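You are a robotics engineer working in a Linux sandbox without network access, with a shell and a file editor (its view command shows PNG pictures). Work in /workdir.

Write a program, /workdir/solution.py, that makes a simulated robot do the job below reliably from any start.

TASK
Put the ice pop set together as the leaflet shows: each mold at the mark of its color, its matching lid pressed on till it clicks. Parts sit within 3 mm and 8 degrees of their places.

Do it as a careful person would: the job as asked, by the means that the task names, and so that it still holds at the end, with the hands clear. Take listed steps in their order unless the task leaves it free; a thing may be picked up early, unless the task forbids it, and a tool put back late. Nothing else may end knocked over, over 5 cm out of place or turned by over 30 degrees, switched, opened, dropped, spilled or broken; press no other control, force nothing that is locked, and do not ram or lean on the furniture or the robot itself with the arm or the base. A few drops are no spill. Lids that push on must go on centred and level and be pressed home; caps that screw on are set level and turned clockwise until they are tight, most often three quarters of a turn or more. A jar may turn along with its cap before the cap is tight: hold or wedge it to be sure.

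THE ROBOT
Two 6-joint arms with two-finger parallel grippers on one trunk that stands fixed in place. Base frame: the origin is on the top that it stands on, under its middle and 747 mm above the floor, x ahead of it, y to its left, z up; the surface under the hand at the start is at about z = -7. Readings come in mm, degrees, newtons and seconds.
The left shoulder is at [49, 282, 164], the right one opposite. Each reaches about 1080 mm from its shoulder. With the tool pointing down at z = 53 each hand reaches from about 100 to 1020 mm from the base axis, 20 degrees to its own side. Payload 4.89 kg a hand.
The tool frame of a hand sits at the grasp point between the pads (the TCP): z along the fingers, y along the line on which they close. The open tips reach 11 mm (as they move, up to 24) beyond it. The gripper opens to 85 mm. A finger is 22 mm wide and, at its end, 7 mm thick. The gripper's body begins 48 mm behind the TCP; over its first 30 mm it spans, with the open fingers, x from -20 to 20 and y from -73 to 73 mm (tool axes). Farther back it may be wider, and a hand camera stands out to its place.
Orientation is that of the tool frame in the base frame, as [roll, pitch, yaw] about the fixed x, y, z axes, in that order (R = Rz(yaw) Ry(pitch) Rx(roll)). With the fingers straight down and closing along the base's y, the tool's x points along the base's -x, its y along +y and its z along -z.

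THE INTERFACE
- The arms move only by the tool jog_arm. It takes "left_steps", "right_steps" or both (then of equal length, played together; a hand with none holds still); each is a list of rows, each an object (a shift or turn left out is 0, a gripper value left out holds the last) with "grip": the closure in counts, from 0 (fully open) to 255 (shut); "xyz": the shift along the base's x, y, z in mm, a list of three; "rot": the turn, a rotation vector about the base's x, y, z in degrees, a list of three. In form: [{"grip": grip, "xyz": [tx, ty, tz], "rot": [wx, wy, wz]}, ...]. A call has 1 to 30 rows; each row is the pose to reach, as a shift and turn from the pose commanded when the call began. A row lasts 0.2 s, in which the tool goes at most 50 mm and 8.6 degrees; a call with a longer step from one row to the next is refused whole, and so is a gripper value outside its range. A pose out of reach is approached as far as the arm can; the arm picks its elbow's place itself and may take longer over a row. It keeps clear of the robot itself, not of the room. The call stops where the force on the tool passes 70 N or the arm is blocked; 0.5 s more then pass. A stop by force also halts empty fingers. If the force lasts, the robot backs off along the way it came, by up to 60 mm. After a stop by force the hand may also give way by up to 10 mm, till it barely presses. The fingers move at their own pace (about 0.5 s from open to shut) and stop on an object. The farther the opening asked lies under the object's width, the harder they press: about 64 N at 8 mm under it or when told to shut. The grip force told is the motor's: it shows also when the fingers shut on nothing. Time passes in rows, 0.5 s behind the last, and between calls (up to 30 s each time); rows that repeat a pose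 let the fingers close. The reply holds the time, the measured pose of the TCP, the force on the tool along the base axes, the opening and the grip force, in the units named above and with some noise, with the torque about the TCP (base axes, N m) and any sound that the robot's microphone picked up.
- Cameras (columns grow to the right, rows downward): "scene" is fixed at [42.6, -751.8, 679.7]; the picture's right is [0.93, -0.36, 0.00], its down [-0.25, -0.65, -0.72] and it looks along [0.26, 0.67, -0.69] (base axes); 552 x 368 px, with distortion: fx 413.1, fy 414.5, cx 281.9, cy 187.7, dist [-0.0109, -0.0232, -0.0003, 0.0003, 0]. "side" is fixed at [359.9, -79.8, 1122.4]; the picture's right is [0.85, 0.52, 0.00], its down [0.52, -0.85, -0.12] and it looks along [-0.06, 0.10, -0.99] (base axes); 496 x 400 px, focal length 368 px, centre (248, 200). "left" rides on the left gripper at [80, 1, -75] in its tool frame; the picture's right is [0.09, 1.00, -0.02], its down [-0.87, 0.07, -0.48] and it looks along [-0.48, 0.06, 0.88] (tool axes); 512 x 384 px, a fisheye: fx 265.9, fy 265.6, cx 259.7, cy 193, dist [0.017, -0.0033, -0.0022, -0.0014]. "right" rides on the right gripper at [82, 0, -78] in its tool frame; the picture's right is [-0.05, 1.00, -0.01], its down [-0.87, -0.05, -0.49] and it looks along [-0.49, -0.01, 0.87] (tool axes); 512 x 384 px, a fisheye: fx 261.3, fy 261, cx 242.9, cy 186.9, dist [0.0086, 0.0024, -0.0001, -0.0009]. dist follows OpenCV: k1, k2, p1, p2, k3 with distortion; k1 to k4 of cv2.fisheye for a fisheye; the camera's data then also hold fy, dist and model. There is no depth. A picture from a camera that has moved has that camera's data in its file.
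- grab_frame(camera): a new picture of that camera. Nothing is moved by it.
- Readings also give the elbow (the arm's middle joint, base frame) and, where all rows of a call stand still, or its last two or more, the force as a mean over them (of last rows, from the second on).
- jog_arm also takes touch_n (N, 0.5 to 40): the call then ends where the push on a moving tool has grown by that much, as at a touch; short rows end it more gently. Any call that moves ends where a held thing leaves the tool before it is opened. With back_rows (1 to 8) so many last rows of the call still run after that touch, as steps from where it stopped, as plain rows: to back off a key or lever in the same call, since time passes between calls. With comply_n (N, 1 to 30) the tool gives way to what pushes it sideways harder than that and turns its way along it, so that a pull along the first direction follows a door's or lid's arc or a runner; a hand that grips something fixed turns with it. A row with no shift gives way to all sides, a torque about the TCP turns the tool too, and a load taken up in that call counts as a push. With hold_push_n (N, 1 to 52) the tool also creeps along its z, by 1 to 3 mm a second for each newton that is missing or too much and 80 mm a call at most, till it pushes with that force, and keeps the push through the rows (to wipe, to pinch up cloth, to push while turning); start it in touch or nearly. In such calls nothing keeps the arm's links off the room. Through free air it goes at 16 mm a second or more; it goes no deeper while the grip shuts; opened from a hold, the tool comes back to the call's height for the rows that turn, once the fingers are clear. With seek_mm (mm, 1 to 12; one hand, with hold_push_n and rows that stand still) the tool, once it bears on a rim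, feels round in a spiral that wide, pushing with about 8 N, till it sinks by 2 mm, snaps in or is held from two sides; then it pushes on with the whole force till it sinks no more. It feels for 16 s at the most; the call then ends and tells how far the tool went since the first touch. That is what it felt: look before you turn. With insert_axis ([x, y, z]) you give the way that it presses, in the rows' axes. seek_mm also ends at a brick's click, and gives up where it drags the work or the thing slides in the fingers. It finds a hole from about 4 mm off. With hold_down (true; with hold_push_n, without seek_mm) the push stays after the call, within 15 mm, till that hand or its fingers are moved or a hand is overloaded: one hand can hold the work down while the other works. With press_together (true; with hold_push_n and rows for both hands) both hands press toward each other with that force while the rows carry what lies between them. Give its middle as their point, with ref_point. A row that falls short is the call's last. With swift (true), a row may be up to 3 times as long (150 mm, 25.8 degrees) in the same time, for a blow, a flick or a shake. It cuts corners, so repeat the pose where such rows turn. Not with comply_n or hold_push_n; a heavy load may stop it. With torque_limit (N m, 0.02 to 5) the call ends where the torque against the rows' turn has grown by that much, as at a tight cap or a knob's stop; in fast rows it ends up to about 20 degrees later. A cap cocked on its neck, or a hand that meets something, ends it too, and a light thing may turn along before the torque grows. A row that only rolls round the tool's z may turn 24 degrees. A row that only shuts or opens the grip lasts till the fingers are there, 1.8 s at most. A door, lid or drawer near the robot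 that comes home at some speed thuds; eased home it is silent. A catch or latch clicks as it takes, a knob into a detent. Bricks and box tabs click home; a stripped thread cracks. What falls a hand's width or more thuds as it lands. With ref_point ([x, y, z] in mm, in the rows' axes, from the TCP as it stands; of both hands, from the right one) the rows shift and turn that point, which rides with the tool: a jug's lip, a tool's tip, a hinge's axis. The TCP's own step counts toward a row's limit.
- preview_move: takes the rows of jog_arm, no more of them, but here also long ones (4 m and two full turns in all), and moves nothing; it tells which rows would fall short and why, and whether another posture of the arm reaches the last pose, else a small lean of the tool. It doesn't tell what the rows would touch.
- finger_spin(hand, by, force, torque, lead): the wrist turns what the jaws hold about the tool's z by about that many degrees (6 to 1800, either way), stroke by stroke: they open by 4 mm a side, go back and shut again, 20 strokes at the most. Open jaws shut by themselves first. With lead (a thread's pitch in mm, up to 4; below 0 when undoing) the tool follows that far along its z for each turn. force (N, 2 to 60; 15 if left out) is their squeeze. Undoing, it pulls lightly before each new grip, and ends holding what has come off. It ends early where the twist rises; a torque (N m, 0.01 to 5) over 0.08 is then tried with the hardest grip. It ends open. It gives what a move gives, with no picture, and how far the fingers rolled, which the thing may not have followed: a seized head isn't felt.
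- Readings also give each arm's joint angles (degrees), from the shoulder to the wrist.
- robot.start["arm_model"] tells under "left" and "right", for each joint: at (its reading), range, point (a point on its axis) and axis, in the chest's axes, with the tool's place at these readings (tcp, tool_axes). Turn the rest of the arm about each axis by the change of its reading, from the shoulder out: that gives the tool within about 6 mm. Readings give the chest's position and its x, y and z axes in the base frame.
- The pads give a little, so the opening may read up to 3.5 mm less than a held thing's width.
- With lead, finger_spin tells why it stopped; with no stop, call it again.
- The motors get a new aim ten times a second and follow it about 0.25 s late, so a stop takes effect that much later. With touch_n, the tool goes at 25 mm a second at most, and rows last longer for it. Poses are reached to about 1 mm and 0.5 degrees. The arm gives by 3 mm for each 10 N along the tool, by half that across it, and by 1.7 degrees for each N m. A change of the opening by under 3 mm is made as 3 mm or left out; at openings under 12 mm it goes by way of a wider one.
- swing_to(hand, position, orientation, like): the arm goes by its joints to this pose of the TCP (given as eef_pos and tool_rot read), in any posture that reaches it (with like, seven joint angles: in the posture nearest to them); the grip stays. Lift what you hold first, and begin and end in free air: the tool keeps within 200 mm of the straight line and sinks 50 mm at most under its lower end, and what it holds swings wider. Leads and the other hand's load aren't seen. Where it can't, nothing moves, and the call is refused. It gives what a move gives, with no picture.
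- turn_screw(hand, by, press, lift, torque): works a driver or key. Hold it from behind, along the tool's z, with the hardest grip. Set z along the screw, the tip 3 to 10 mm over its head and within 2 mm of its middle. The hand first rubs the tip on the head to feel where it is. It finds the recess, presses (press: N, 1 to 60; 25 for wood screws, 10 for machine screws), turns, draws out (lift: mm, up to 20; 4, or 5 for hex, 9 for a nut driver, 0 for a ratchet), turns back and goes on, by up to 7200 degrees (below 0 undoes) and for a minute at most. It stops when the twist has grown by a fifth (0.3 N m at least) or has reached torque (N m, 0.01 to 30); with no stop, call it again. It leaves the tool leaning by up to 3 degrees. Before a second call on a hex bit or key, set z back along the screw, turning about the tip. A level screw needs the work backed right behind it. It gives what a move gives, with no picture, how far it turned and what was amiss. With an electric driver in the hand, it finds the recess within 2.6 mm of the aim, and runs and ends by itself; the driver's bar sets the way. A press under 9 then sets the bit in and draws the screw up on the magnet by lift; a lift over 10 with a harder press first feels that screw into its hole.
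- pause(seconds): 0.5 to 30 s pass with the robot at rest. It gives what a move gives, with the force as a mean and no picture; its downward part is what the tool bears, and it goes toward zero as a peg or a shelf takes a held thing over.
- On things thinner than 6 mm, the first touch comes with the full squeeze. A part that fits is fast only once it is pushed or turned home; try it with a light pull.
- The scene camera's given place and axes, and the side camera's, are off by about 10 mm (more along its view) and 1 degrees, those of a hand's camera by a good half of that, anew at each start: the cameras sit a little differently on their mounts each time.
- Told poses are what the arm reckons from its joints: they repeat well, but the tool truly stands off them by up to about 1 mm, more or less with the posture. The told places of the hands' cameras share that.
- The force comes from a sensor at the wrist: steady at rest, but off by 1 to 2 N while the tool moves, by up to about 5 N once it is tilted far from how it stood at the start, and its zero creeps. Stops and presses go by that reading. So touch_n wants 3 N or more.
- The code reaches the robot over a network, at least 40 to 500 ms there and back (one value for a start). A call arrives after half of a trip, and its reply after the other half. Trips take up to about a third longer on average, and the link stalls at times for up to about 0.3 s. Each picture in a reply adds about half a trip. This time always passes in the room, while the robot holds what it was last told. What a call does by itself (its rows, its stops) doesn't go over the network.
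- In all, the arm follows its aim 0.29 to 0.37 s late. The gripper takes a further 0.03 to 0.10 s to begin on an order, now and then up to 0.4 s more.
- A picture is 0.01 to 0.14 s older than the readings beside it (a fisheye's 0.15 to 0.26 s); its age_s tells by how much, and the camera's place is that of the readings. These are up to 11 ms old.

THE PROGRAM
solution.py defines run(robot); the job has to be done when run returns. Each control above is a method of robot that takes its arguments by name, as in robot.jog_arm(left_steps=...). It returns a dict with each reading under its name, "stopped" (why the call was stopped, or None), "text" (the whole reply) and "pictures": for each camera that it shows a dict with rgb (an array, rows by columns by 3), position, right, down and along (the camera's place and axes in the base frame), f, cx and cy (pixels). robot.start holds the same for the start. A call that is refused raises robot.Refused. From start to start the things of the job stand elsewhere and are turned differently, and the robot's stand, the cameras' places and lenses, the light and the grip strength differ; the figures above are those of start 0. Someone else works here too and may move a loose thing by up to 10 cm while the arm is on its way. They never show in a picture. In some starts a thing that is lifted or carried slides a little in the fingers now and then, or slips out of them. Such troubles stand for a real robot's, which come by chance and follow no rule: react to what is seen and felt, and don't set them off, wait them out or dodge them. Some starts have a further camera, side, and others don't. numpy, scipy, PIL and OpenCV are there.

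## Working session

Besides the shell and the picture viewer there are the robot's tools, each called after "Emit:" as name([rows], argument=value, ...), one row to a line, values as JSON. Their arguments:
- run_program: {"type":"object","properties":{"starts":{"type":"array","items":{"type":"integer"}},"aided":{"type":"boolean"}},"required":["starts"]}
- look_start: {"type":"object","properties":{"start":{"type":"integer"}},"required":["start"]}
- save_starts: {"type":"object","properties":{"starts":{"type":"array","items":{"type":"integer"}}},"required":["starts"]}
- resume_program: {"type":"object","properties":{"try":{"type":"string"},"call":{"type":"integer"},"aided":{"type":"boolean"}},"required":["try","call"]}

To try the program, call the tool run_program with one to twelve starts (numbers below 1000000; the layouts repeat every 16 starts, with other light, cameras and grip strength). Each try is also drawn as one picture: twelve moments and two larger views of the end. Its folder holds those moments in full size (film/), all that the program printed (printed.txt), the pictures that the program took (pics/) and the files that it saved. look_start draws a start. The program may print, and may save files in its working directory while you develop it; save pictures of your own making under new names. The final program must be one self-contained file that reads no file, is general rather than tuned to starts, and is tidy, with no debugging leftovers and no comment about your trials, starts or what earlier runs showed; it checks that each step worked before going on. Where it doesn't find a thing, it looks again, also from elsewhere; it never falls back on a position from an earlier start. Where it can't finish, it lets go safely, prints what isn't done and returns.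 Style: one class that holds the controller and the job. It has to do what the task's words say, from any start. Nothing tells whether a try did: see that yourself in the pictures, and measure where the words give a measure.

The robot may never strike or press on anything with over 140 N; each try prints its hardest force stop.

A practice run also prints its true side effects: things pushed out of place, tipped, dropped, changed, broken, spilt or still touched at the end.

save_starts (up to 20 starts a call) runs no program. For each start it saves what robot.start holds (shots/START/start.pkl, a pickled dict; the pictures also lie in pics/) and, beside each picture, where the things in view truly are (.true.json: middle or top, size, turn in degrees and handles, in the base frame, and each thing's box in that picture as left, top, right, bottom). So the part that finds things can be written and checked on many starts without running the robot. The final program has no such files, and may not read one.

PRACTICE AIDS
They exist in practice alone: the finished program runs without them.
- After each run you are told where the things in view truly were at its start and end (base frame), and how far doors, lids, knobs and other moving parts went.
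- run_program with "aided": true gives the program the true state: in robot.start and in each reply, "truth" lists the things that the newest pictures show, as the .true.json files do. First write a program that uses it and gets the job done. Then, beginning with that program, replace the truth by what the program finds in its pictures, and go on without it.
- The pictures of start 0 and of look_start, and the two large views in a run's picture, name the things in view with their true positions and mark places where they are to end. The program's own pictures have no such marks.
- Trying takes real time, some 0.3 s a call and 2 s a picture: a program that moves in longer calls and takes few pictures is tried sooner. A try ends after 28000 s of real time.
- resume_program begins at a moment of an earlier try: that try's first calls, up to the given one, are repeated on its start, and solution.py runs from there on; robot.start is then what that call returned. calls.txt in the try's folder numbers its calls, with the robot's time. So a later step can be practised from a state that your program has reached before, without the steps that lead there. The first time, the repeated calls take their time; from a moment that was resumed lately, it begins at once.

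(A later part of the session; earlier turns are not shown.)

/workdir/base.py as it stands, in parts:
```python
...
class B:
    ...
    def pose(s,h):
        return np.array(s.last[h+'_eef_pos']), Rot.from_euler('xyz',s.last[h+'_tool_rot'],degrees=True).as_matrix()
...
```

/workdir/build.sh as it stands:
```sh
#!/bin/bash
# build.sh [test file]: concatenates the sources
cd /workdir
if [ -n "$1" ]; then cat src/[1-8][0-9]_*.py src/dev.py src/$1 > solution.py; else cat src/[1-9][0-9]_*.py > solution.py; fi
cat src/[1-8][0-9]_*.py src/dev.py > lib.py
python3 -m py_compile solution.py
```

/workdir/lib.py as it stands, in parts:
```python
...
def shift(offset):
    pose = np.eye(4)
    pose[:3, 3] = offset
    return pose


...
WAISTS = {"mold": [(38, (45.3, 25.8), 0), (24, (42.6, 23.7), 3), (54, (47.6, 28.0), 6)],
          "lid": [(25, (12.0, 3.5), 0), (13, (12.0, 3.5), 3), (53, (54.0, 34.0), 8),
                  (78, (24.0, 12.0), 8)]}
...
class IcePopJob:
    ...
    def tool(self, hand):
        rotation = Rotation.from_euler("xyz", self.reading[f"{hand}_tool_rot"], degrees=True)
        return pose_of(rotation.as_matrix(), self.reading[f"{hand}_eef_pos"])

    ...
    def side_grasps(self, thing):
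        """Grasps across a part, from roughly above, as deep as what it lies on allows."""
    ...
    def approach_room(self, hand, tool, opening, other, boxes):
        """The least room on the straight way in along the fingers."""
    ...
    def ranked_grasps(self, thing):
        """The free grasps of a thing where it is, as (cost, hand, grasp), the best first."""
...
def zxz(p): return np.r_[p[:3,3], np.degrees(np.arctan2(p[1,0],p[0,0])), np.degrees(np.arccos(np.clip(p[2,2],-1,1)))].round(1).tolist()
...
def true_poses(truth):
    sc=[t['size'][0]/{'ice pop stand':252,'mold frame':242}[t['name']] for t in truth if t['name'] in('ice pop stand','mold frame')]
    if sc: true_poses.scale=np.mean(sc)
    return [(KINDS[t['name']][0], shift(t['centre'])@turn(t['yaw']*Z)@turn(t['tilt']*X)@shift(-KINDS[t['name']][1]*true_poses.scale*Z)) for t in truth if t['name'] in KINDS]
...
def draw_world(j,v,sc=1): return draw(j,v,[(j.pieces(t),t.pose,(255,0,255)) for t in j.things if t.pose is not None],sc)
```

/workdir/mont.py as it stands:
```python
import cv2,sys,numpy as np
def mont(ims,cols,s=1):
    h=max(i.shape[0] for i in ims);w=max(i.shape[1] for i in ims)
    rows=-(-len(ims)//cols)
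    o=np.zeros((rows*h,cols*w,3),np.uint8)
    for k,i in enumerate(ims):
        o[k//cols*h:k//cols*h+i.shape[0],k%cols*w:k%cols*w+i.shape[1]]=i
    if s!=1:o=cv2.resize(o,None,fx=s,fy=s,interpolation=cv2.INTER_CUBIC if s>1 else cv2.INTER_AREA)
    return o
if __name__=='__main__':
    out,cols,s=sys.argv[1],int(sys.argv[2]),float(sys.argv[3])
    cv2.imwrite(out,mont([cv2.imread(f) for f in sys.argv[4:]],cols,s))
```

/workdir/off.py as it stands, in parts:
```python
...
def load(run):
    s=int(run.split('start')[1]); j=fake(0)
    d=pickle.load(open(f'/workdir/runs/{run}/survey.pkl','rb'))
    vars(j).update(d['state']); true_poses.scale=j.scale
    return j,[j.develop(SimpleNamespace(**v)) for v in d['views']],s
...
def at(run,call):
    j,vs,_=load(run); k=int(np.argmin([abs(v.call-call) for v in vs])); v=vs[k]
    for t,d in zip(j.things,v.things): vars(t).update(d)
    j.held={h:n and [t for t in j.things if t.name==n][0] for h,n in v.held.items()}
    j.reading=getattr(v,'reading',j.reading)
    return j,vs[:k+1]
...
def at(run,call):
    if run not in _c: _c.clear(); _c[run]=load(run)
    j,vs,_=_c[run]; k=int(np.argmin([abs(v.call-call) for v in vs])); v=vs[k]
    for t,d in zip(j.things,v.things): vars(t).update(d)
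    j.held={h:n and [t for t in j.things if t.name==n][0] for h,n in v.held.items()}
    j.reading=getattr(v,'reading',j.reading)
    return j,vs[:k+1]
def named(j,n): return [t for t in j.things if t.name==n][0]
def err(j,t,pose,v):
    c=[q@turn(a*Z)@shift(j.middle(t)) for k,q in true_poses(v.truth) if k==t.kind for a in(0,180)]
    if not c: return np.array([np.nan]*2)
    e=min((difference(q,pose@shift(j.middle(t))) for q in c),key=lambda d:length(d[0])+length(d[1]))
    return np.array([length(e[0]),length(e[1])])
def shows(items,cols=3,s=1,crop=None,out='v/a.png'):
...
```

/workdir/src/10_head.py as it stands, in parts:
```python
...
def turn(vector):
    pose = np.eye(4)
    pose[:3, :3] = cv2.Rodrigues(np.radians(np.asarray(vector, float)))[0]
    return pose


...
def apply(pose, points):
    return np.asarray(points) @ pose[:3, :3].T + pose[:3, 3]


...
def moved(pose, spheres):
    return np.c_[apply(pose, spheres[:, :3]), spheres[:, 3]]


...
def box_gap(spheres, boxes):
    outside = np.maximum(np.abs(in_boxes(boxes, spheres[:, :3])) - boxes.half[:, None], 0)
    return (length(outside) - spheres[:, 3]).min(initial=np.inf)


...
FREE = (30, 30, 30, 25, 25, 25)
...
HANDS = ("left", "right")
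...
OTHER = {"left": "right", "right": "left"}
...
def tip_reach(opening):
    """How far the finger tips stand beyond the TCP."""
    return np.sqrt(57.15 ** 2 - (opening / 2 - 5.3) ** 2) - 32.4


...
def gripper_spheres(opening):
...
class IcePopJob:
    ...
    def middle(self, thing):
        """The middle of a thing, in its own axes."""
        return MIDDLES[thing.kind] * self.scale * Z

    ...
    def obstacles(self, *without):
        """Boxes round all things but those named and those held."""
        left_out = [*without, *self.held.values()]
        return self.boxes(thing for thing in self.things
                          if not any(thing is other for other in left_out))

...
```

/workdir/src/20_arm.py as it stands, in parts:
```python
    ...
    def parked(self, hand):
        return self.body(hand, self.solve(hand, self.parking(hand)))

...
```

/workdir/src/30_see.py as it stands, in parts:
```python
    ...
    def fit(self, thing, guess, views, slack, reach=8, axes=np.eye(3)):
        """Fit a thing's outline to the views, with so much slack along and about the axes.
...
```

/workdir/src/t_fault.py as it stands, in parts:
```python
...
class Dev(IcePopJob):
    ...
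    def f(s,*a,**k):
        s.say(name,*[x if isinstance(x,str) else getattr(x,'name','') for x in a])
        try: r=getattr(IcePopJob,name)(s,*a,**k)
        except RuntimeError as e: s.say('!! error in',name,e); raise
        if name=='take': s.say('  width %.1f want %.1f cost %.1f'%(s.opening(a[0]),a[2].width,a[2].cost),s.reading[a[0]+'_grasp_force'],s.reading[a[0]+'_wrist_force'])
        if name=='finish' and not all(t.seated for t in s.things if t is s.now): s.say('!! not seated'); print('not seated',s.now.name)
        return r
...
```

Emit:
run_program(starts=[35,41], aided=true)

```text
start 35: the program ran to its end; ended at 2928 s after 1503 calls; force stops 0; side effects: pop lid yellow was dropped, not set down; picture: runs/016_start35/film.png
truly, at the start (base frame, mm): ice pop stand middle [253.0, -18.0, 31.0], turned -176.0 degrees; mold frame middle [486.0, -1.0, 16.0], turned -110.0 degrees; ice pop mold middle [473.0, 391.0, 11.0], turned -131.0 degrees; ice pop mold middle [352.0, 412.0, 11.0], turned -113.0 degrees; ice pop mold middle [487.0, 292.0, 11.0], turned -85.0 degrees; ice pop mold middle [342.0, 233.0, 11.0], turned -80.0 degrees; ice pop mold middle [495.0, 197.0, 11.0], turned -88.0 degrees; ice pop mold middle [316.0, 325.0, 11.0], turned -84.0 degrees; stick lid middle [349.0, -436.0, 15.0], turned -101.0 degrees; stick lid middle [573.0, -311.0, 15.0], turned 127.0 degrees; stick lid middle [226.0, -188.0, 15.0], turned -89.0 degrees; stick lid middle [123.0, -180.0, 15.0], turned 123.0 degrees; stick lid middle [381.0, -353.0, 51.0], turned 95.0 degrees; stick lid middle [431.0, -196.0, 15.0], turned 92.0 degrees; ice pop set leaflet middle [699.0, -39.0, 121.0], turned -101.0 degrees; drying block middle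 [320.0, -317.0, 24.0], turned -85.0 degrees
truly, at the end (base frame, mm): ice pop stand middle [254.0, -18.0, 31.0], turned -176.0 degrees; mold frame middle [254.0, -18.0, 72.0], turned 4.0 degrees; ice pop mold middle [191.0, -53.0, 48.0], turned -176.0 degrees; ice pop mold middle [256.0, -48.0, 48.0], turned 4.0 degrees; ice pop mold middle [322.0, -44.0, 48.0], turned 4.0 degrees; ice pop mold middle [186.0, 7.0, 48.0], turned 5.0 degrees; ice pop mold middle [252.0, 12.0, 48.0], turned 5.0 degrees; ice pop mold middle [317.0, 17.0, 48.0], turned -176.0 degrees; stick lid middle [191.0, -53.0, 82.0], turned 4.0 degrees; stick lid middle [316.0, -16.0, 97.0], turned -23.0 degrees; stick lid middle [322.0, -44.0, 82.0], turned 5.0 degrees; stick lid middle [186.0, 7.0, 82.0], turned 5.0 degrees; stick lid middle [252.0, 12.0, 82.0], turned -176.0 degrees; stick lid middle [317.0, 17.0, 82.0], turned 3.0 degrees
white frame: the white frame has slipped from the right hand
green mold: the green mold has slipped from the right hand
yellow mold: the yellow mold has slipped from the left hand
red mold: the red mold has slipped from the right hand
blue lid: the blue lid hasn't clicked
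green lid: the green lid has slipped from the left hand
yellow lid: the yellow lid has slipped from the left hand
orange lid: the orange lid has slipped from the left hand
orange lid: the orange lid isn't found
orange lid: the orange lid isn't found
orange lid: no hand can get at the orange lid
orange lid: no hand can get at the orange lid
orange lid: no hand can get at the orange lid
red lid: the red lid has slipped from the left hand
orange lid: no hand can get at the orange lid
orange lid: no hand can get at the orange lid
orange lid: no hand can get at the orange lid
orange lid: no hand can get at the orange lid
orange lid: the orange lid isn't found
orange lid: the right camera finds no free viewpoint
Giving up: a step of the leaflet can't be finished
Not in place: orange lid

start 41: the program ran to its end; ended at 2523 s after 1321 calls; force stops 0; side effects: pop mold green was dropped, not set down; picture: runs/016_start41/film.png
truly, at the start (base frame, mm): ice pop stand middle [218.0, 31.0, 34.0], turned 77.0 degrees; mold frame middle [415.0, -19.0, 17.0], turned 75.0 degrees; ice pop mold middle [424.0, 352.0, 12.0], turned -87.0 degrees; ice pop mold middle [203.0, 288.0, 12.0], turned -140.0 degrees; ice pop mold middle [226.0, 512.0, 12.0], turned -87.0 degrees; ice pop mold middle [423.0, 459.0, 12.0], turned -111.0 degrees; ice pop mold middle [484.0, 182.0, 12.0], turned -83.0 degrees; ice pop mold middle [216.0, 394.0, 12.0], turned -85.0 degrees; stick lid middle [172.0, -283.0, 57.0], turned -103.0 degrees; stick lid middle [376.0, -190.0, 16.0], turned 56.0 degrees; stick lid middle [68.0, -225.0, 16.0], turned 10.0 degrees; stick lid middle [258.0, -205.0, 57.0], turned 84.0 degrees; stick lid middle [410.0, -374.0, 16.0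], turned 154.0 degrees; stick lid middle [237.0, -298.0, 57.0], turned 77.0 degrees; ice pop set leaflet middle [639.0, -32.0, 136.0], turned -103.0 degrees; drying block middle [247.0, -251.0, 27.0], turned -103.0 degrees
truly, at the end (base frame, mm): ice pop stand middle [219.0, 31.0, 34.0], turned 75.0 degrees; mold frame middle [218.0, 31.0, 81.0], turned 75.0 degrees; ice pop mold middle [232.0, -50.0, 54.0], turned -104.0 degrees; ice pop mold middle [251.0, 22.0, 54.0], turned 76.0 degrees; ice pop mold middle [271.0, 95.0, 54.0], turned -105.0 degrees; ice pop mold middle [166.0, -32.0, 54.0], turned 75.0 degrees; ice pop mold middle [186.0, 40.0, 54.0], turned 75.0 degrees; ice pop mold middle [205.0, 112.0, 54.0], turned 75.0 degrees; stick lid middle [232.0, -50.0, 94.0], turned 75.0 degrees; stick lid middle [251.0, 22.0, 94.0], turned -105.0 degrees; stick lid middle [271.0, 95.0, 94.0], turned -104.0 degrees; stick lid middle [166.0, -32.0, 94.0], turned 75.0 degrees; stick lid middle [186.0, 40.0, 94.0], turned -104.0 degrees; stick lid middle [205.0, 112.0, 94.0], turned 75.0 degrees
white frame: the white frame has slipped from the right hand
green mold: the green mold has slipped from the right hand
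green mold: the green mold isn't found
yellow mold: the yellow mold has slipped from the right hand
red mold: the red mold has slipped from the right hand
blue lid: the blue lid hasn't clicked
green lid: the green lid has slipped from the right hand
yellow lid: the yellow lid has slipped from the left hand
orange lid: the orange lid has slipped from the right hand
red lid: the red lid has slipped from the right hand
red lid: the right hand finds no free way
red lid: the right hand finds no free way
red lid: the right hand finds no free way
The set is put together.
```

```bash
cd /workdir && for r in 016_start35 016_start41; do echo "#### $r"; grep -E '!!|==|nudge|try_pull' runs/$r/log.txt | grep -v -E 'snap|noway' | cut -c1-130; done
```

```text
#### 016_start35
107 == white frame
135 !! inject drop white frame
139 !! error in set_in the white frame has slipped from the right hand
184 == purple mold
248 == blue mold
256 !! inject nudge mold
256 nudge blue mold
324 == green mold
367 !! inject drop green mold
371 !! error in set_in the green mold has slipped from the right hand
380 == yellow mold
423 !! inject drop yellow mold
427 !! error in set_in the yellow mold has slipped from the left hand
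498 == orange mold
558 == red mold
601 !! inject drop red mold
605 !! error in set_in the red mold has slipped from the right hand
621 nudge red mold
689 == purple lid
750 try_pull left
759 == blue lid
795 !! inject nopress
795 try_pull right
800 !! error in try_pull the blue lid hasn't clicked
800 !! error in finish the blue lid hasn't clicked
800 !! error in set_in the blue lid hasn't clicked
823 == green lid
831 !! inject nudge lid
831 nudge green lid
836   touch nudge {'step': 6, 'touch_n': 4} [28.7 10.4 -0.3]
880 !! inject drop green lid
884 !! error in set_in the green lid has slipped from the left hand
906 == yellow lid
950 !! inject drop yellow lid
954 !! error in set_in the yellow lid has slipped from the left hand
978 == orange lid
1020 !! inject drop orange lid
1024 !! error in set_in the orange lid has slipped from the left hand
1104 !! error in locate the orange lid isn't found
1171 !! error in locate the orange lid isn't found
1179 nudge orange lid
1179 !! error in nudge no hand can get at the orange lid
1179 !! error in pick no hand can get at the orange lid
1195 nudge orange lid
1195 !! error in nudge no hand can get at the orange lid
1195 !! error in pick no hand can get at the orange lid
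1204 nudge orange lid
1204 !! error in nudge no hand can get at the orange lid
1204 !! error in pick no hand can get at the orange lid
1204 == red lid
1248 !! inject drop red lid
1252 !! error in set_in the red lid has slipped from the left hand
1312 == orange lid
1321 nudge orange lid
1321 !! error in nudge no hand can get at the orange lid
1321 !! error in pick no hand can get at the orange lid
1329 nudge orange lid
1329 !! error in nudge no hand can get at the orange lid
1329 !! error in pick no hand can get at the orange lid
1345 nudge orange lid
1345 !! error in nudge no hand can get at the orange lid
1345 !! error in pick no hand can get at the orange lid
1361 nudge orange lid
1361 !! error in nudge no hand can get at the orange lid
1361 !! error in pick no hand can get at the orange lid
1429 !! error in locate the orange lid isn't found
1502 !! error in inspect the right camera finds no free viewpoint
1502 !! error in locate the right camera finds no free viewpoint
#### 016_start41
107 == white frame
139 !! inject drop white frame
143 !! error in set_in the white frame has slipped from the right hand
186 == purple mold
251 == blue mold
260 !! inject nudge mold
260 nudge blue mold
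328 == green mold
371 !! inject drop green mold
375 !! error in set_in the green mold has slipped from the right hand
443 !! error in locate the green mold isn't found
451 == yellow mold
494 !! inject drop yellow mold
498 !! error in set_in the yellow mold has slipped from the right hand
586 == orange mold
649 == red mold
692 !! inject drop red mold
696 !! error in set_in the red mold has slipped from the right hand
770 == purple lid
814 try_pull right
824 == blue lid
832 !! inject nudge lid
832 nudge blue lid
897 !! inject nopress
897 try_pull left
902 !! error in try_pull the blue lid hasn't clicked
902 !! error in finish the blue lid hasn't clicked
902 !! error in set_in the blue lid hasn't clicked
920 !! None stopped in row 4 (left hand): it sank and bears again, or is held from two sides; the commanded pose is now the measur
929 == green lid
951 !! inject drop green lid
955 !! error in set_in the green lid has slipped from the right hand
981 == yellow lid
1025 !! inject drop yellow lid
1029 !! error in set_in the yellow lid has slipped from the left hand
1052 == orange lid
1119 !! inject drop orange lid
1123 !! error in set_in the orange lid has slipped from the right hand
1198 == red lid
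1219 !! inject drop red lid
1223 !! error in set_in the red lid has slipped from the right hand
1251 !! error in lay_down the right hand finds no free way
1251 !! error in lay_down the right hand finds no free way
1251 !! error in lay_down the right hand finds no free way
```

View /workdir/runs/016_start35/film.png

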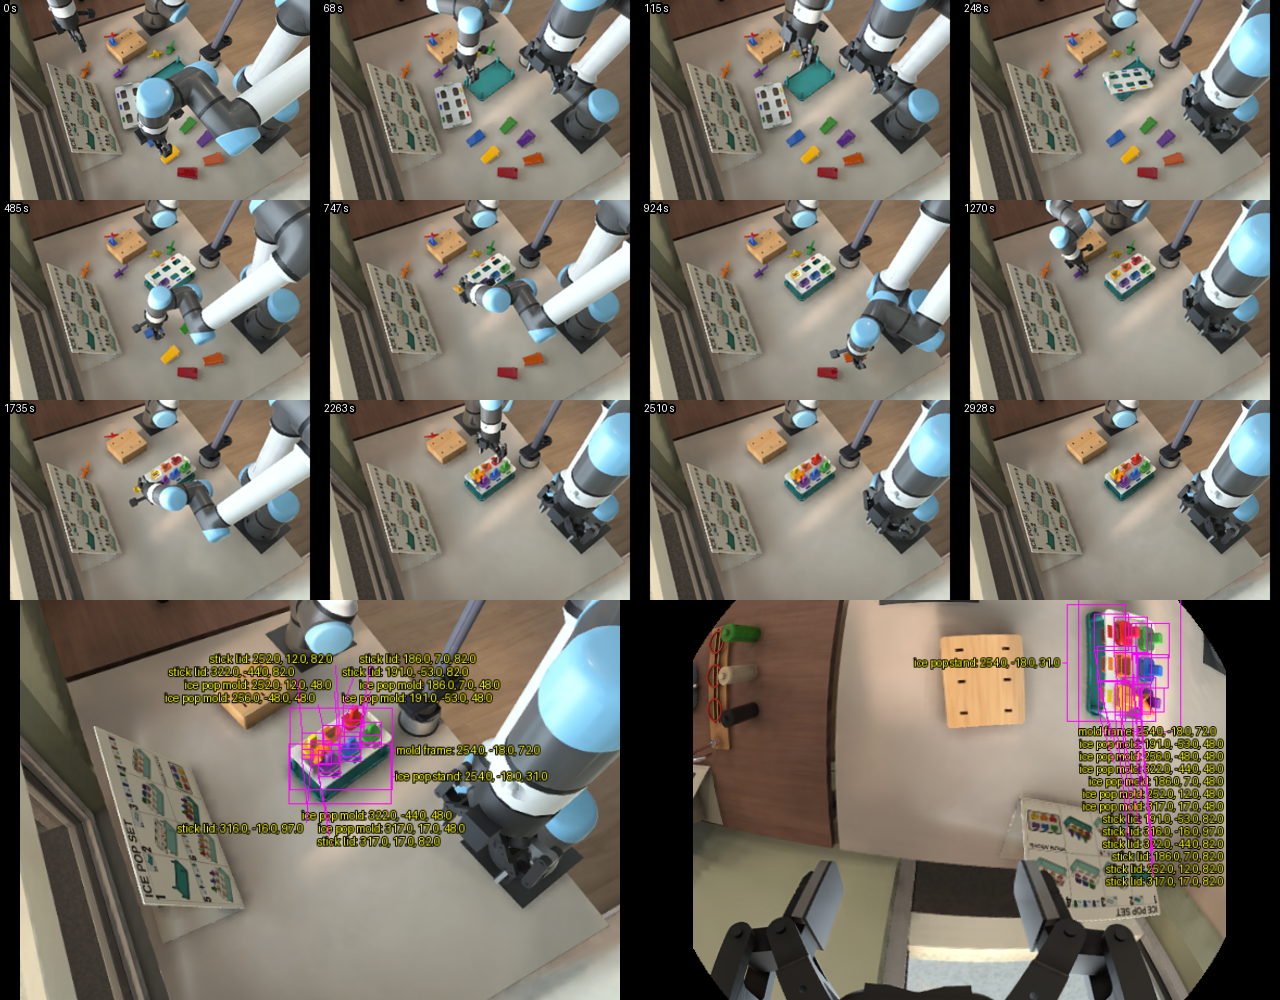

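```bash
cd /workdir && ./build.sh t_job.py && awk '$1>=1020 && $1<=1204' runs/016_start35/log.txt | cut -c1-140 | head -70; python3 - <<'E'
from off import *
j,vs,_=load('016_start35')
L=[v.call for v in vs if 1020<v.call<1210]
print(L)
v=[v for v in vs if v.call==L[3]][0]
for t in v.truth:
    if t['name']=='stick lid': print(t['centre'],t['yaw'],t['tilt'])
shows([('016_start35',c) for c in L[:2]+[c for c in L if 1172<c<1205][:4]],cols=3,s=2,crop=(130,80,390,300))
E
```

```text
1020 !! inject drop orange lid
1024 !! error in set_in the orange lid has slipped from the left hand
1024 locate orange lid
1024 inspect orange lid right 
1033 inspect orange lid right 
1041 inspect orange lid right 
1049 inspect orange lid left 
1058 inspect orange lid right 
1067 inspect orange lid right 
1075 sweep right
1087 inspect orange lid right 
1095 inspect orange lid right 
1104 !! error in locate the orange lid isn't found
1104 locate orange lid
1104 inspect orange lid right 
1112 inspect orange lid right 
1120 inspect orange lid right 
1128 inspect orange lid left 
1137 inspect orange lid right 
1146 inspect orange lid right 
1154 inspect orange lid right 
1163 inspect orange lid right 
1171 !! error in locate the orange lid isn't found
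1171 locate orange lid
1171 inspect orange lid right 
1179 pick orange lid
1179 nudge orange lid
1179 !! error in nudge no hand can get at the orange lid
1179 !! error in pick no hand can get at the orange lid
1179 locate orange lid
1179 inspect orange lid right 
1187 inspect orange lid right 
1195 pick orange lid
1195 nudge orange lid
1195 !! error in nudge no hand can get at the orange lid
1195 !! error in pick no hand can get at the orange lid
1195 locate orange lid
1195 inspect orange lid right 
1204 pick orange lid
1204 nudge orange lid
1204 !! error in nudge no hand can get at the orange lid
1204 !! error in pick no hand can get at the orange lid
1204 == red lid
1204 locate red lid
1204 inspect red lid right 
[1029, 1033, 1037, 1041, 1045, 1049, 1054, 1058, 1063, 1067, 1071, 1075, 1079, 1083, 1087, 1091, 1095, 1100, 1104, 1108, 1112, 1116, 1120, 1124, 1128, 1133, 1137, 1142, 1146, 1150, 1154, 1159, 1163, 1167, 1171, 1175, 1179, 1183, 1187, 1191, 1195, 1200, 1204, 1208]
[349.0, -436.0, 15.0] -101.0 106
[316.0, -15.0, 98.0] -26.0 68
[322.0, -43.0, 83.0] 5.0 0
[186.0, 8.0, 82.0] 5.0 0
[251.0, 13.0, 82.0] -176.0 0
[316.0, 18.0, 83.0] 3.0 0
```

View /workdir/v/a.png

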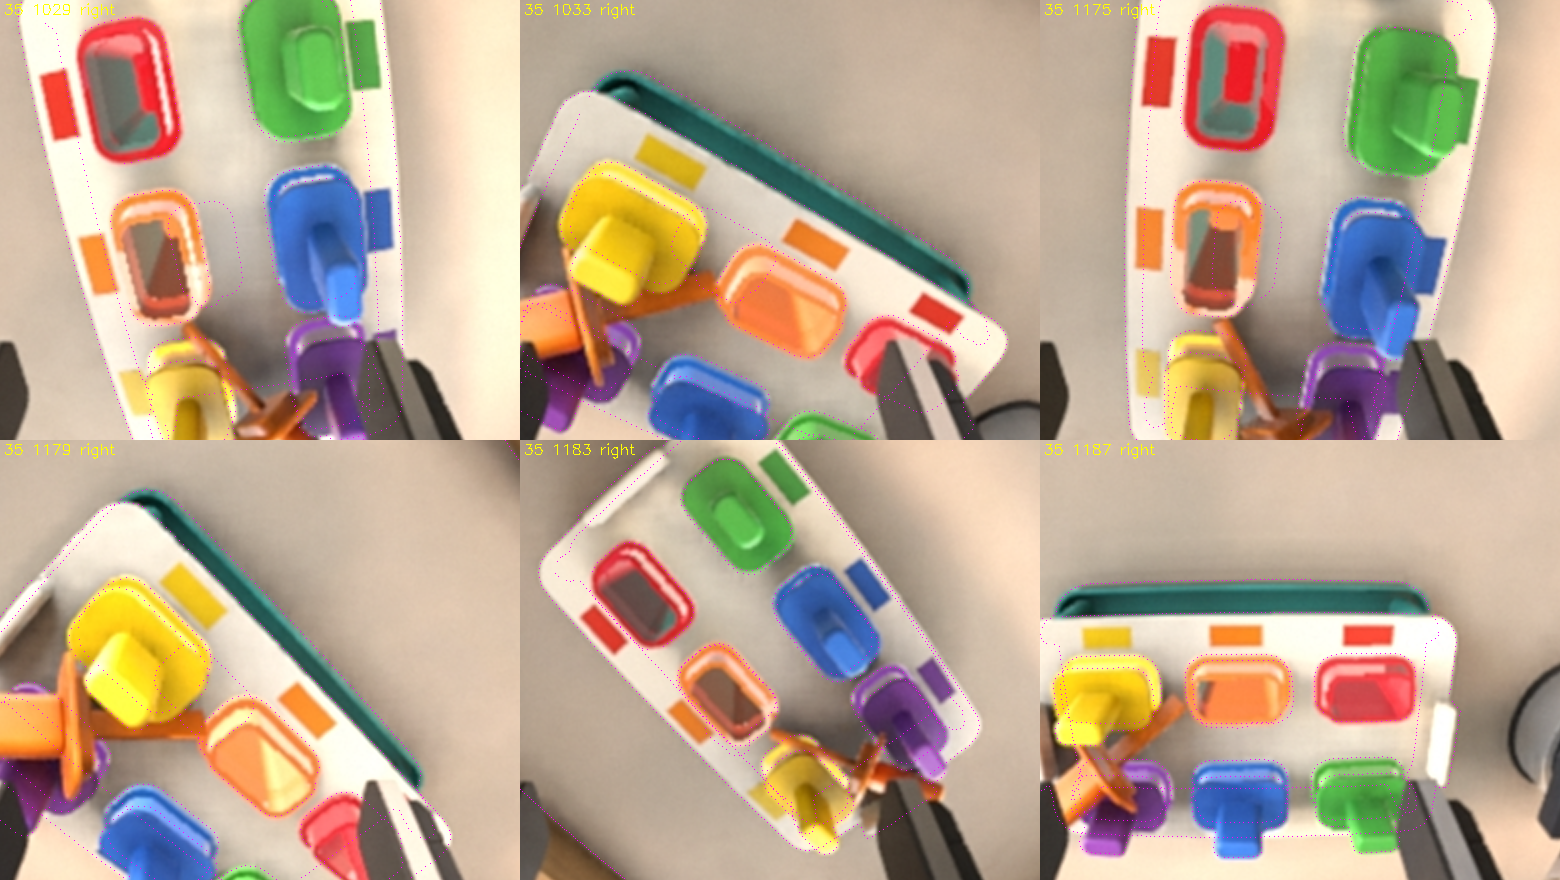

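```bash
cd /workdir && cat > a.py <<'E'
from off import *
run='016_start35'
j,vs,_=load(run)
for c in (1183,1200,1208,1325,1333,1349,1365):
    j,w=at(run,c); t=named(j,'orange lid'); print(c,t.pose is not None and (zxz(t.pose),apply(t.pose,j.middle(t)).round(),err(j,t,t.pose,w[-1])),t.merit)
j,w=at(run,1183); t=named(j,'orange lid')
q=[q for k,q in true_poses(w[-1].truth) if k=='lid' and q[2,2]<.9 and q[2,3]>50][0]
best=max((j.fit(t,q@turn(a*Z),w[-4:],FREE,8) for a in range(0,180,15)),key=lambda f:f.merit)
print(best.score,best.merit,best.seen,zxz(best.pose),best.pose[2,:3])
t.pose=best.pose
print(len(list(j.side_grasps(t))))
R=j.ranked_grasps(t); print(len(R),[(round(c,1),h,g.width.round(),apply(g.tool,0*Z).round()) for c,h,g in R[:5]])
boxes=j.obstacles(t); own=j.boxes([t])
out=[]
for g in j.side_grasps(t):
    o=box_gap(moved(t.pose@g.tool,gripper_spheres(round(g.width+12))),own)
    r=max(j.approach_room(h,t.pose@g.tool,g.width+9,j.parked(OTHER[h]),boxes) for h in HANDS)
    out.append((round(r,1),round(o,1),g.width.round(),round(g.cost,1)))
print(sorted(out)[::-1][:20])
pickle.dump(best.pose,open('/tmp/ol.pkl','wb'))
E
python3 a.py
```

```text
1183 ([243.6, -43.0, 25.0, -172.7, 11.5], array([253., -47.,  77.]), array([61.81, 11.87])) 17.651508377157928
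1200 ([246.3, -48.0, 25.9, -171.7, 8.7], array([254., -48.,  79.]), array([62.29,  9.68])) 22.728675310366484
1208 ([257.9, -39.8, 23.1, -176.0, 10.2], array([255., -49.,  76.]), array([63.59, 10.24])) 28.003869123975832
1325 ([246.7, -49.1, 26.7, -174.1, 10.9], array([257., -50.,  79.]), array([62.82, 11.04])) 19.87317370251509
1333 ([256.0, -47.1, 23.1, -175.2, 2.7], array([256., -50.,  76.]), array([63.26,  2.87])) 25.75152405633881
1349 ([285.1, -43.6, 78.3, 154.6, 66.2], array([321., -11., 100.]), array([30.01, 66.41])) 69.89155812892507
1365 ([251.1, -46.2, 22.0, -175.5, 5.0], array([255., -49.,  75.]), array([63.18,  5.03])) 34.33856789377179
0.20520158712234762 -70.11017254325394 0.7011494252873564 [333.9, 15.9, 69.8, 73.4, 56.5] [ 0.83 -0.05  0.55]
350
0 []
[(np.float64(-0.2), np.float64(-1.2), np.float64(32.0), np.float64(28.6)), (np.float64(-0.2), np.float64(-1.2), np.float64(32.0), np.float64(28.6)), (np.float64(-0.4), np.float64(2.6), np.float64(32.0), np.float64(17.5)), (np.float64(-0.4), np.float64(2.6), np.float64(32.0), np.float64(17.5)), (np.float64(-2.4), np.float64(-0.3), np.float64(32.0), np.float64(28.9)), (np.float64(-2.4), np.float64(-0.3), np.float64(32.0), np.float64(28.9)), (np.float64(-3.0), np.float64(1.8), np.float64(32.0), np.float64(20.1)), (np.float64(-3.0), np.float64(1.8), np.float64(32.0), np.float64(20.1)), (np.float64(-3.1), np.float64(3.5), np.float64(32.0), np.float64(18.1)), (np.float64(-3.1), np.float64(3.5), np.float64(32.0), np.float64(18.1)), (np.float64(-3.2), np.float64(2.1), np.float64(32.0), np.float64(18.9)), (np.float64(-3.2), np.float64(2.1), np.float64(32.0), np.float64(18.9)), (np.float64(-3.2), np.float64(1.7), np.float64(32.0), np.float64(21.4)), (np.float64(-3.2), np.float64(1.7), np.float64(32.0), np.float64(21.4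)), (np.float64(-3.2), np.float64(1.7), np.float64(32.0), np.float64(17.9)), (np.float64(-3.2), np.float64(1.7), np.float64(32.0), np.float64(17.9)), (np.float64(-3.6), np.float64(6.1), np.float64(32.0), np.float64(17.1)), (np.float64(-3.6), np.float64(6.1), np.float64(32.0), np.float64(17.1)), (np.float64(-3.6), np.float64(6.1), np.float64(32.0), np.float64(15.7)), (np.float64(-3.6), np.float64(6.1), np.float64(32.0), np.float64(15.7))]
```

```bash
cd /workdir && cat > a.py <<'E'
from off import *
run='016_start35'
j,w=at(run,1349); t=named(j,'orange lid'); P=t.pose.copy()
j,w=at(run,1204); t=named(j,'orange lid')
best=j.fit(t,P,w[-6:],FREE,8)
print(best.score,best.merit,best.seen,zxz(best.pose),best.pose[2,:3])
t.pose=best.pose
print(len(list(j.side_grasps(t))))
R=j.ranked_grasps(t); print(len(R),[(round(c,1),h,g.width.round(),apply(g.tool,0*Z).round()) for c,h,g in R[:5]])
boxes=j.obstacles(t); own=j.boxes([t])
out=[]
for g in j.side_grasps(t):
    o=box_gap(moved(t.pose@g.tool,gripper_spheres(round(g.width+12))),own)
    r=max(j.approach_room(h,t.pose@g.tool,g.width+9,j.parked(OTHER[h]),boxes) for h in HANDS)
    out.append(tuple(float(x) for x in(round(r,1),round(o,1),g.width.round(),round(g.cost,1),apply(g.tool,tip_reach(g.width)*Z)[2].round())))
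print(*sorted(out)[::-1][:30],sep='\n')
pickle.dump(best.pose,open('/tmp/ol.pkl','wb'))
cv2.imwrite('v/a.png',mont([draw_world(j,v,2)[100:700,150:850] for v in w[-12:-6]],3))
E
python3 a.py
```

```text
0.7839972581582013 195.04956521512014 0.941747572815534 [283.5, -41.7, 81.0, 153.7, 68.3] [0.71 0.6  0.37]
184
0 []
(-2.2, 1.1, 3.0, 13.9, 23.0)
(-2.2, 1.1, 3.0, 13.9, 23.0)
(-3.6, 1.8, 50.0, 33.6, 48.0)
(-3.6, 1.8, 50.0, 33.6, 48.0)
(-3.6, 0.4, 3.0, 20.8, 21.0)
(-3.6, 0.4, 3.0, 20.8, 21.0)
(-3.8, -3.6, 3.0, 22.0, 21.0)
(-3.8, -3.6, 3.0, 22.0, 21.0)
(-4.1, 1.6, 50.0, 33.9, 49.0)
(-4.1, 1.6, 50.0, 33.9, 49.0)
(-4.2, -2.2, 3.0, 12.5, 21.0)
(-4.2, -2.2, 3.0, 12.5, 21.0)
(-5.0, 1.7, 50.0, 30.7, 48.0)
(-5.0, 1.7, 50.0, 30.7, 48.0)
(-5.4, 4.5, 22.0, 22.3, 68.0)
(-5.4, 4.5, 22.0, 22.3, 68.0)
(-5.4, 2.4, 11.0, 32.4, 63.0)
(-5.4, 2.4, 11.0, 32.4, 63.0)
(-5.7, -4.1, 3.0, 14.5, 22.0)
(-5.7, -4.1, 3.0, 14.5, 22.0)
(-5.8, 3.7, 22.0, 22.2, 65.0)
(-5.8, 3.7, 22.0, 22.2, 65.0)
(-6.0, 3.8, 3.0, 23.8, 23.0)
(-6.0, 3.8, 3.0, 23.8, 23.0)
(-6.0, 3.4, 22.0, 22.2, 63.0)
(-6.0, 3.4, 22.0, 22.2, 63.0)
(-6.7, 2.1, 32.0, 24.7, 50.0)
(-6.7, 2.1, 32.0, 24.7, 50.0)
(-6.8, 2.4, 11.0, 32.4, 65.0)
(-6.8, 2.4, 11.0, 32.4, 65.0)
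```

View /workdir/v/a.png

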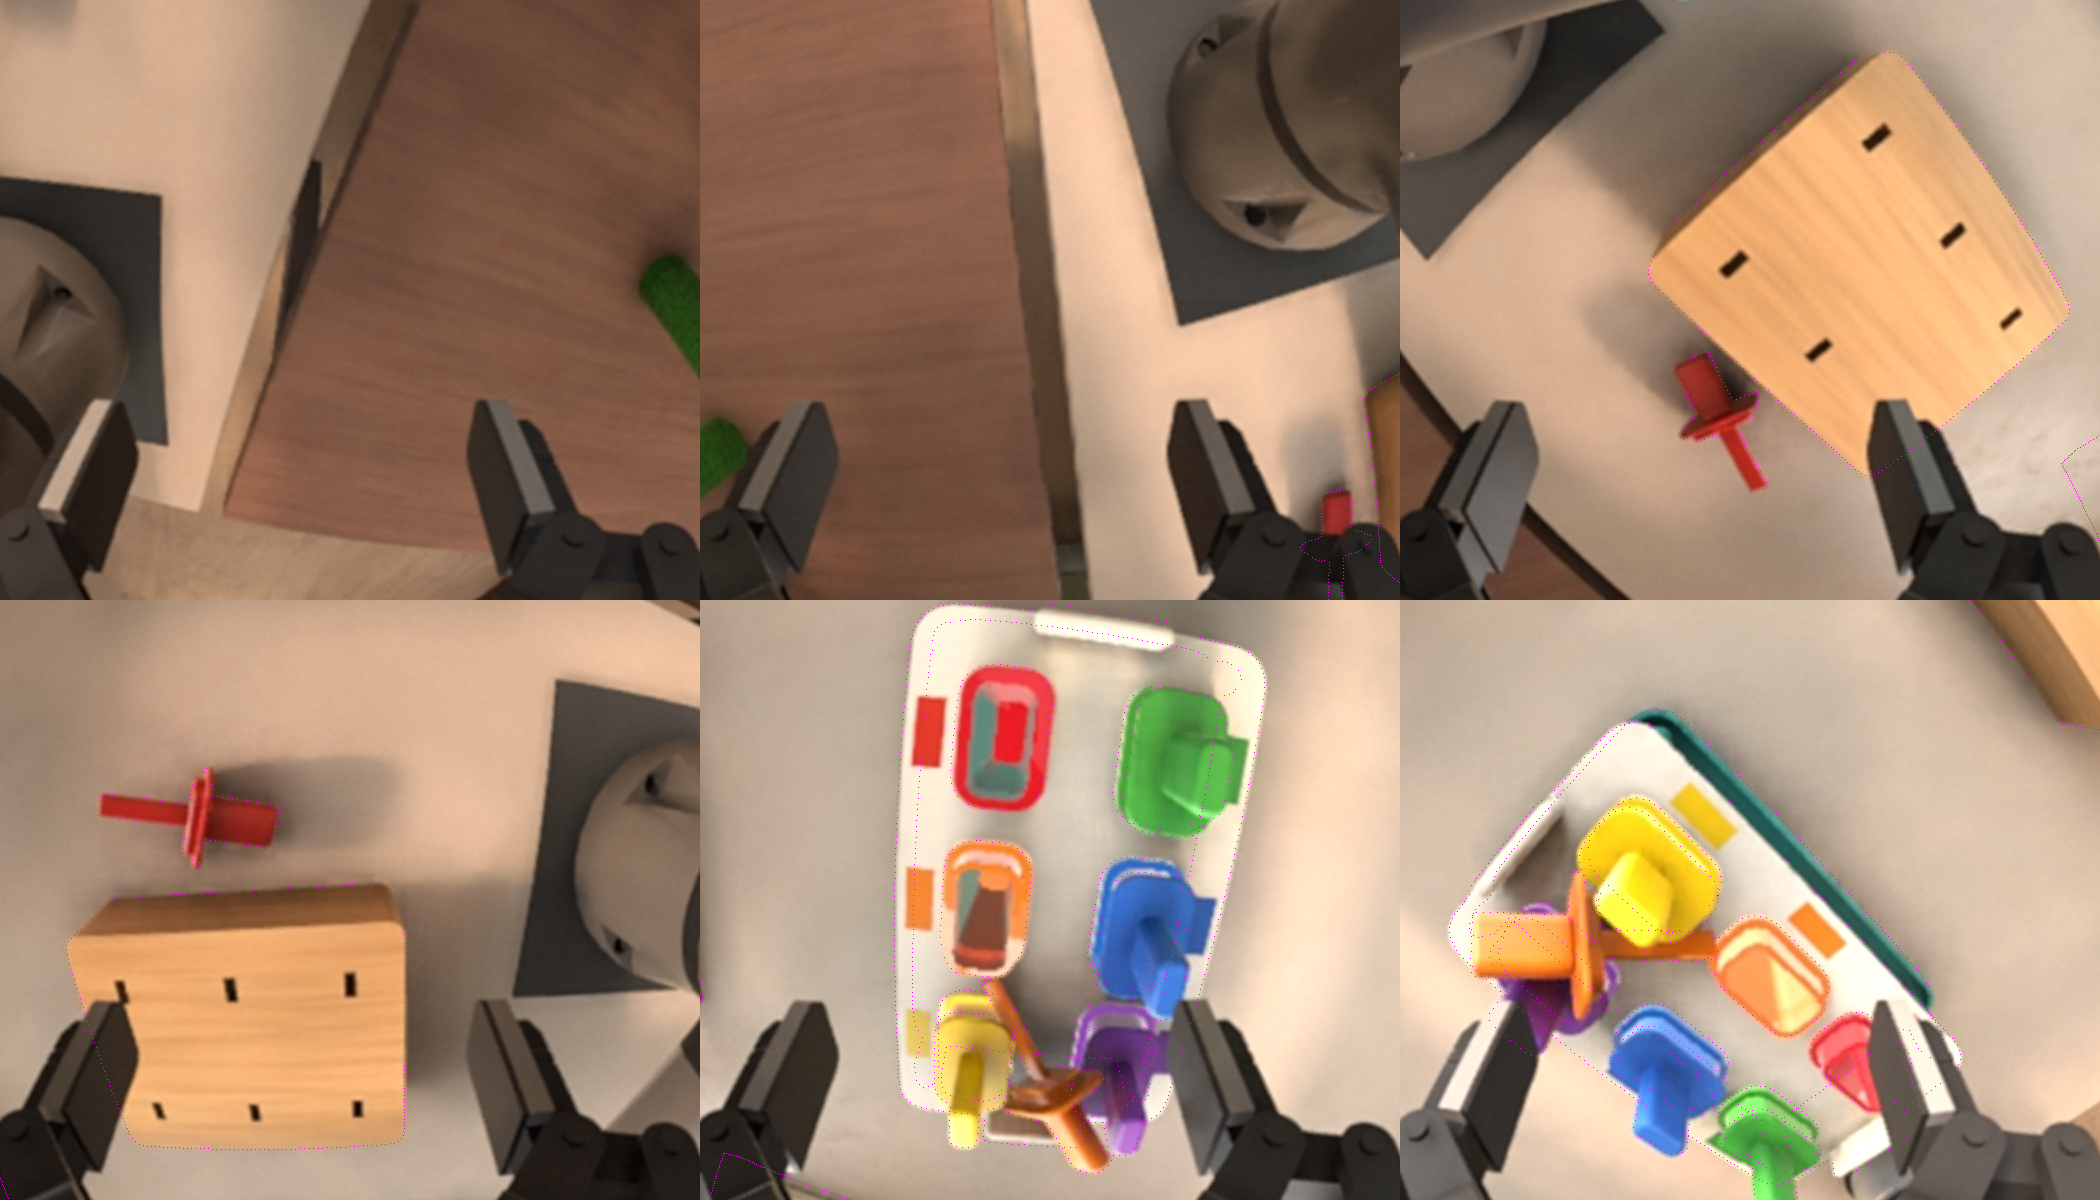

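```bash
cd /workdir && cat > a.py <<'E'
from off import *
import lib
run='016_start35'
j,w=at(run,1204); t=named(j,'orange lid')
t.pose=pickle.load(open('/tmp/ol.pkl','rb'))
lib.WAISTS['lid'].append((89,(24.,12.),10))
boxes=j.obstacles(t); own=j.boxes([t])
out=[]
for g in j.side_grasps(t):
  for back in (0,10):
    T=t.pose@g.tool@shift(-back*Z)
    o=box_gap(moved(T,gripper_spheres(round(g.width+12))),own)
    if o<0: continue
    r=max(j.approach_room(h,T,g.width+9,j.parked(OTHER[h]),boxes) for h in HANDS)
    out.append(tuple(float(x) for x in(round(r,1),back,round(o,1),g.width.round(),round(g.cost,1),apply(g.tool,(tip_reach(g.width)-back)*Z)[2].round(),g.tool[2,2].round(2))))
print(*sorted(out)[::-1][:30],sep='\n')
E
python3 a.py; cat > b.py <<'E'
from off import *
import re
rows=[]
for run in sorted(glob.glob('runs/01[456]_*')):
    run=run[5:]
    try: j,vs,_=load(run)
    except Exception as e: print(run,e); continue
    for l in open(f'runs/{run}/log.txt'):
        m=re.match(r'(\d+) pick (\w+ \w+)',l)
        if m:
            c=int(m[1]); v=[v for v in vs if v.call>c]
            if not v: continue
            t=SimpleNamespace(**[t for t in v[0].things if t['name']==m[2]][0])
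            if t.pose is not None: rows.append((round(t.merit),run,c,m[2],apply(t.pose,j.middle(t))[2].round(),err(j,t,t.pose,v[0]).round()))
rows.sort(key=lambda r:r[0])
for r in rows[:32]: print(*r)
print(len(rows),np.percentile([r[0] for r in rows],[10,50,90]))
E
python3 b.py
```

```text
(2.5, 10.0, 2.5, 11.0, 34.4, 81.0, -0.74)
(2.5, 10.0, 2.5, 11.0, 34.4, 81.0, -0.74)
(1.4, 10.0, 4.9, 22.0, 24.2, 81.0, -0.59)
(1.4, 10.0, 4.9, 22.0, 24.2, 81.0, -0.59)
(1.4, 10.0, 4.2, 11.0, 23.9, 81.0, -0.87)
(1.4, 10.0, 4.2, 11.0, 23.9, 81.0, -0.87)
(1.4, 10.0, 2.5, 11.0, 34.4, 81.0, -0.59)
(1.4, 10.0, 2.5, 11.0, 34.4, 81.0, -0.59)
(1.1, 10.0, 4.9, 22.0, 24.2, 81.0, -0.74)
(1.1, 10.0, 4.9, 22.0, 24.2, 81.0, -0.74)
(0.9, 10.0, 4.2, 11.0, 23.5, 81.0, -0.74)
(0.9, 10.0, 4.2, 11.0, 23.5, 81.0, -0.74)
(0.8, 10.0, 6.3, 11.0, 20.9, 80.0, -0.95)
(0.8, 10.0, 6.3, 11.0, 20.9, 80.0, -0.95)
(0.7, 0.0, 2.4, 11.0, 34.4, 73.0, -0.74)
(0.7, 0.0, 2.4, 11.0, 34.4, 73.0, -0.74)
(0.6, 10.0, 5.6, 50.0, 33.9, 51.0, -0.21)
(0.6, 10.0, 5.6, 50.0, 33.9, 51.0, -0.21)
(0.6, 10.0, 5.0, 22.0, 24.3, 82.0, -0.41)
(0.6, 10.0, 5.0, 22.0, 24.3, 82.0, -0.41)
(0.5, 10.0, 2.5, 3.0, 20.8, 25.0, -0.41)
(0.5, 10.0, 2.5, 3.0, 20.8, 25.0, -0.41)
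(0.1, 0.0, 2.4, 11.0, 34.4, 76.0, -0.59)
(0.1, 0.0, 2.4, 11.0, 34.4, 76.0, -0.59)
(0.0, 10.0, 6.3, 11.0, 20.0, 81.0, -0.87)
(0.0, 10.0, 6.3, 11.0, 20.0, 81.0, -0.87)
(-0.1, 0.0, 4.2, 11.0, 23.5, 73.0, -0.74)
(-0.1, 0.0, 4.2, 11.0, 23.5, 73.0, -0.74)
(-0.3, 10.0, 4.3, 11.0, 24.0, 80.0, -0.95)
(-0.3, 10.0, 4.3, 11.0, 24.0, 80.0, -0.95)
18 016_start35 1179 orange lid 77.0 [62. 12.]
20 016_start35 1321 orange lid 79.0 [63. 11.]
23 016_start35 1195 orange lid 79.0 [62. 10.]
26 016_start35 1329 orange lid 76.0 [63.  3.]
28 016_start35 1204 orange lid 76.0 [64. 10.]
34 015_start22 831 red lid 98.0 [3. 3.]
34 016_start35 1361 orange lid 75.0 [63.  5.]
41 014_start31 293 green mold 12.0 [2. 1.]
41 014_start6 766 red lid 98.0 [2. 1.]
45 014_start24 193 blue mold 6.0 [1. 1.]
45 015_start22 276 green mold 15.0 [1. 1.]
49 014_start5 341 yellow mold 15.0 [2. 1.]
51 014_start20 313 yellow mold 11.0 [1. 1.]
51 015_start27 135 purple mold 11.0 [1. 1.]
51 016_start35 269 blue mold 11.0 [1. 0.]
52 014_start28 334 yellow mold 6.0 [1. 0.]
52 014_start28 361 yellow mold 6.0 [1. 2.]
52 014_start6 248 green mold 14.0 [1. 0.]
52 015_start27 255 green mold 12.0 [1. 1.]
53 014_start31 274 green mold 12.0 [1. 1.]
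54 014_start28 483 red mold 5.0 [1. 1.]
54 014_start31 156 purple mold 12.0 [1. 0.]
55 014_start30 640 yellow mold 12.0 [1. 0.]
55 016_start35 892 green lid 91.0 [2. 1.]
56 016_start35 388 yellow mold 12.0 [1. 0.]
57 014_start31 350 yellow mold 12.0 [1. 1.]
57 016_start35 192 purple mold 11.0 [1. 0.]
57 016_start35 256 blue mold 12.0 [17.  9.]
58 014_start24 254 green mold 6.0 [1. 1.]
58 014_start5 460 red mold 15.0 [1. 1.]
58 015_start30 643 green lid 63.0 [2. 4.]
59 015_start46 136 purple mold 13.0 [0. 0.]
230 [ 55.  83. 139.]
```

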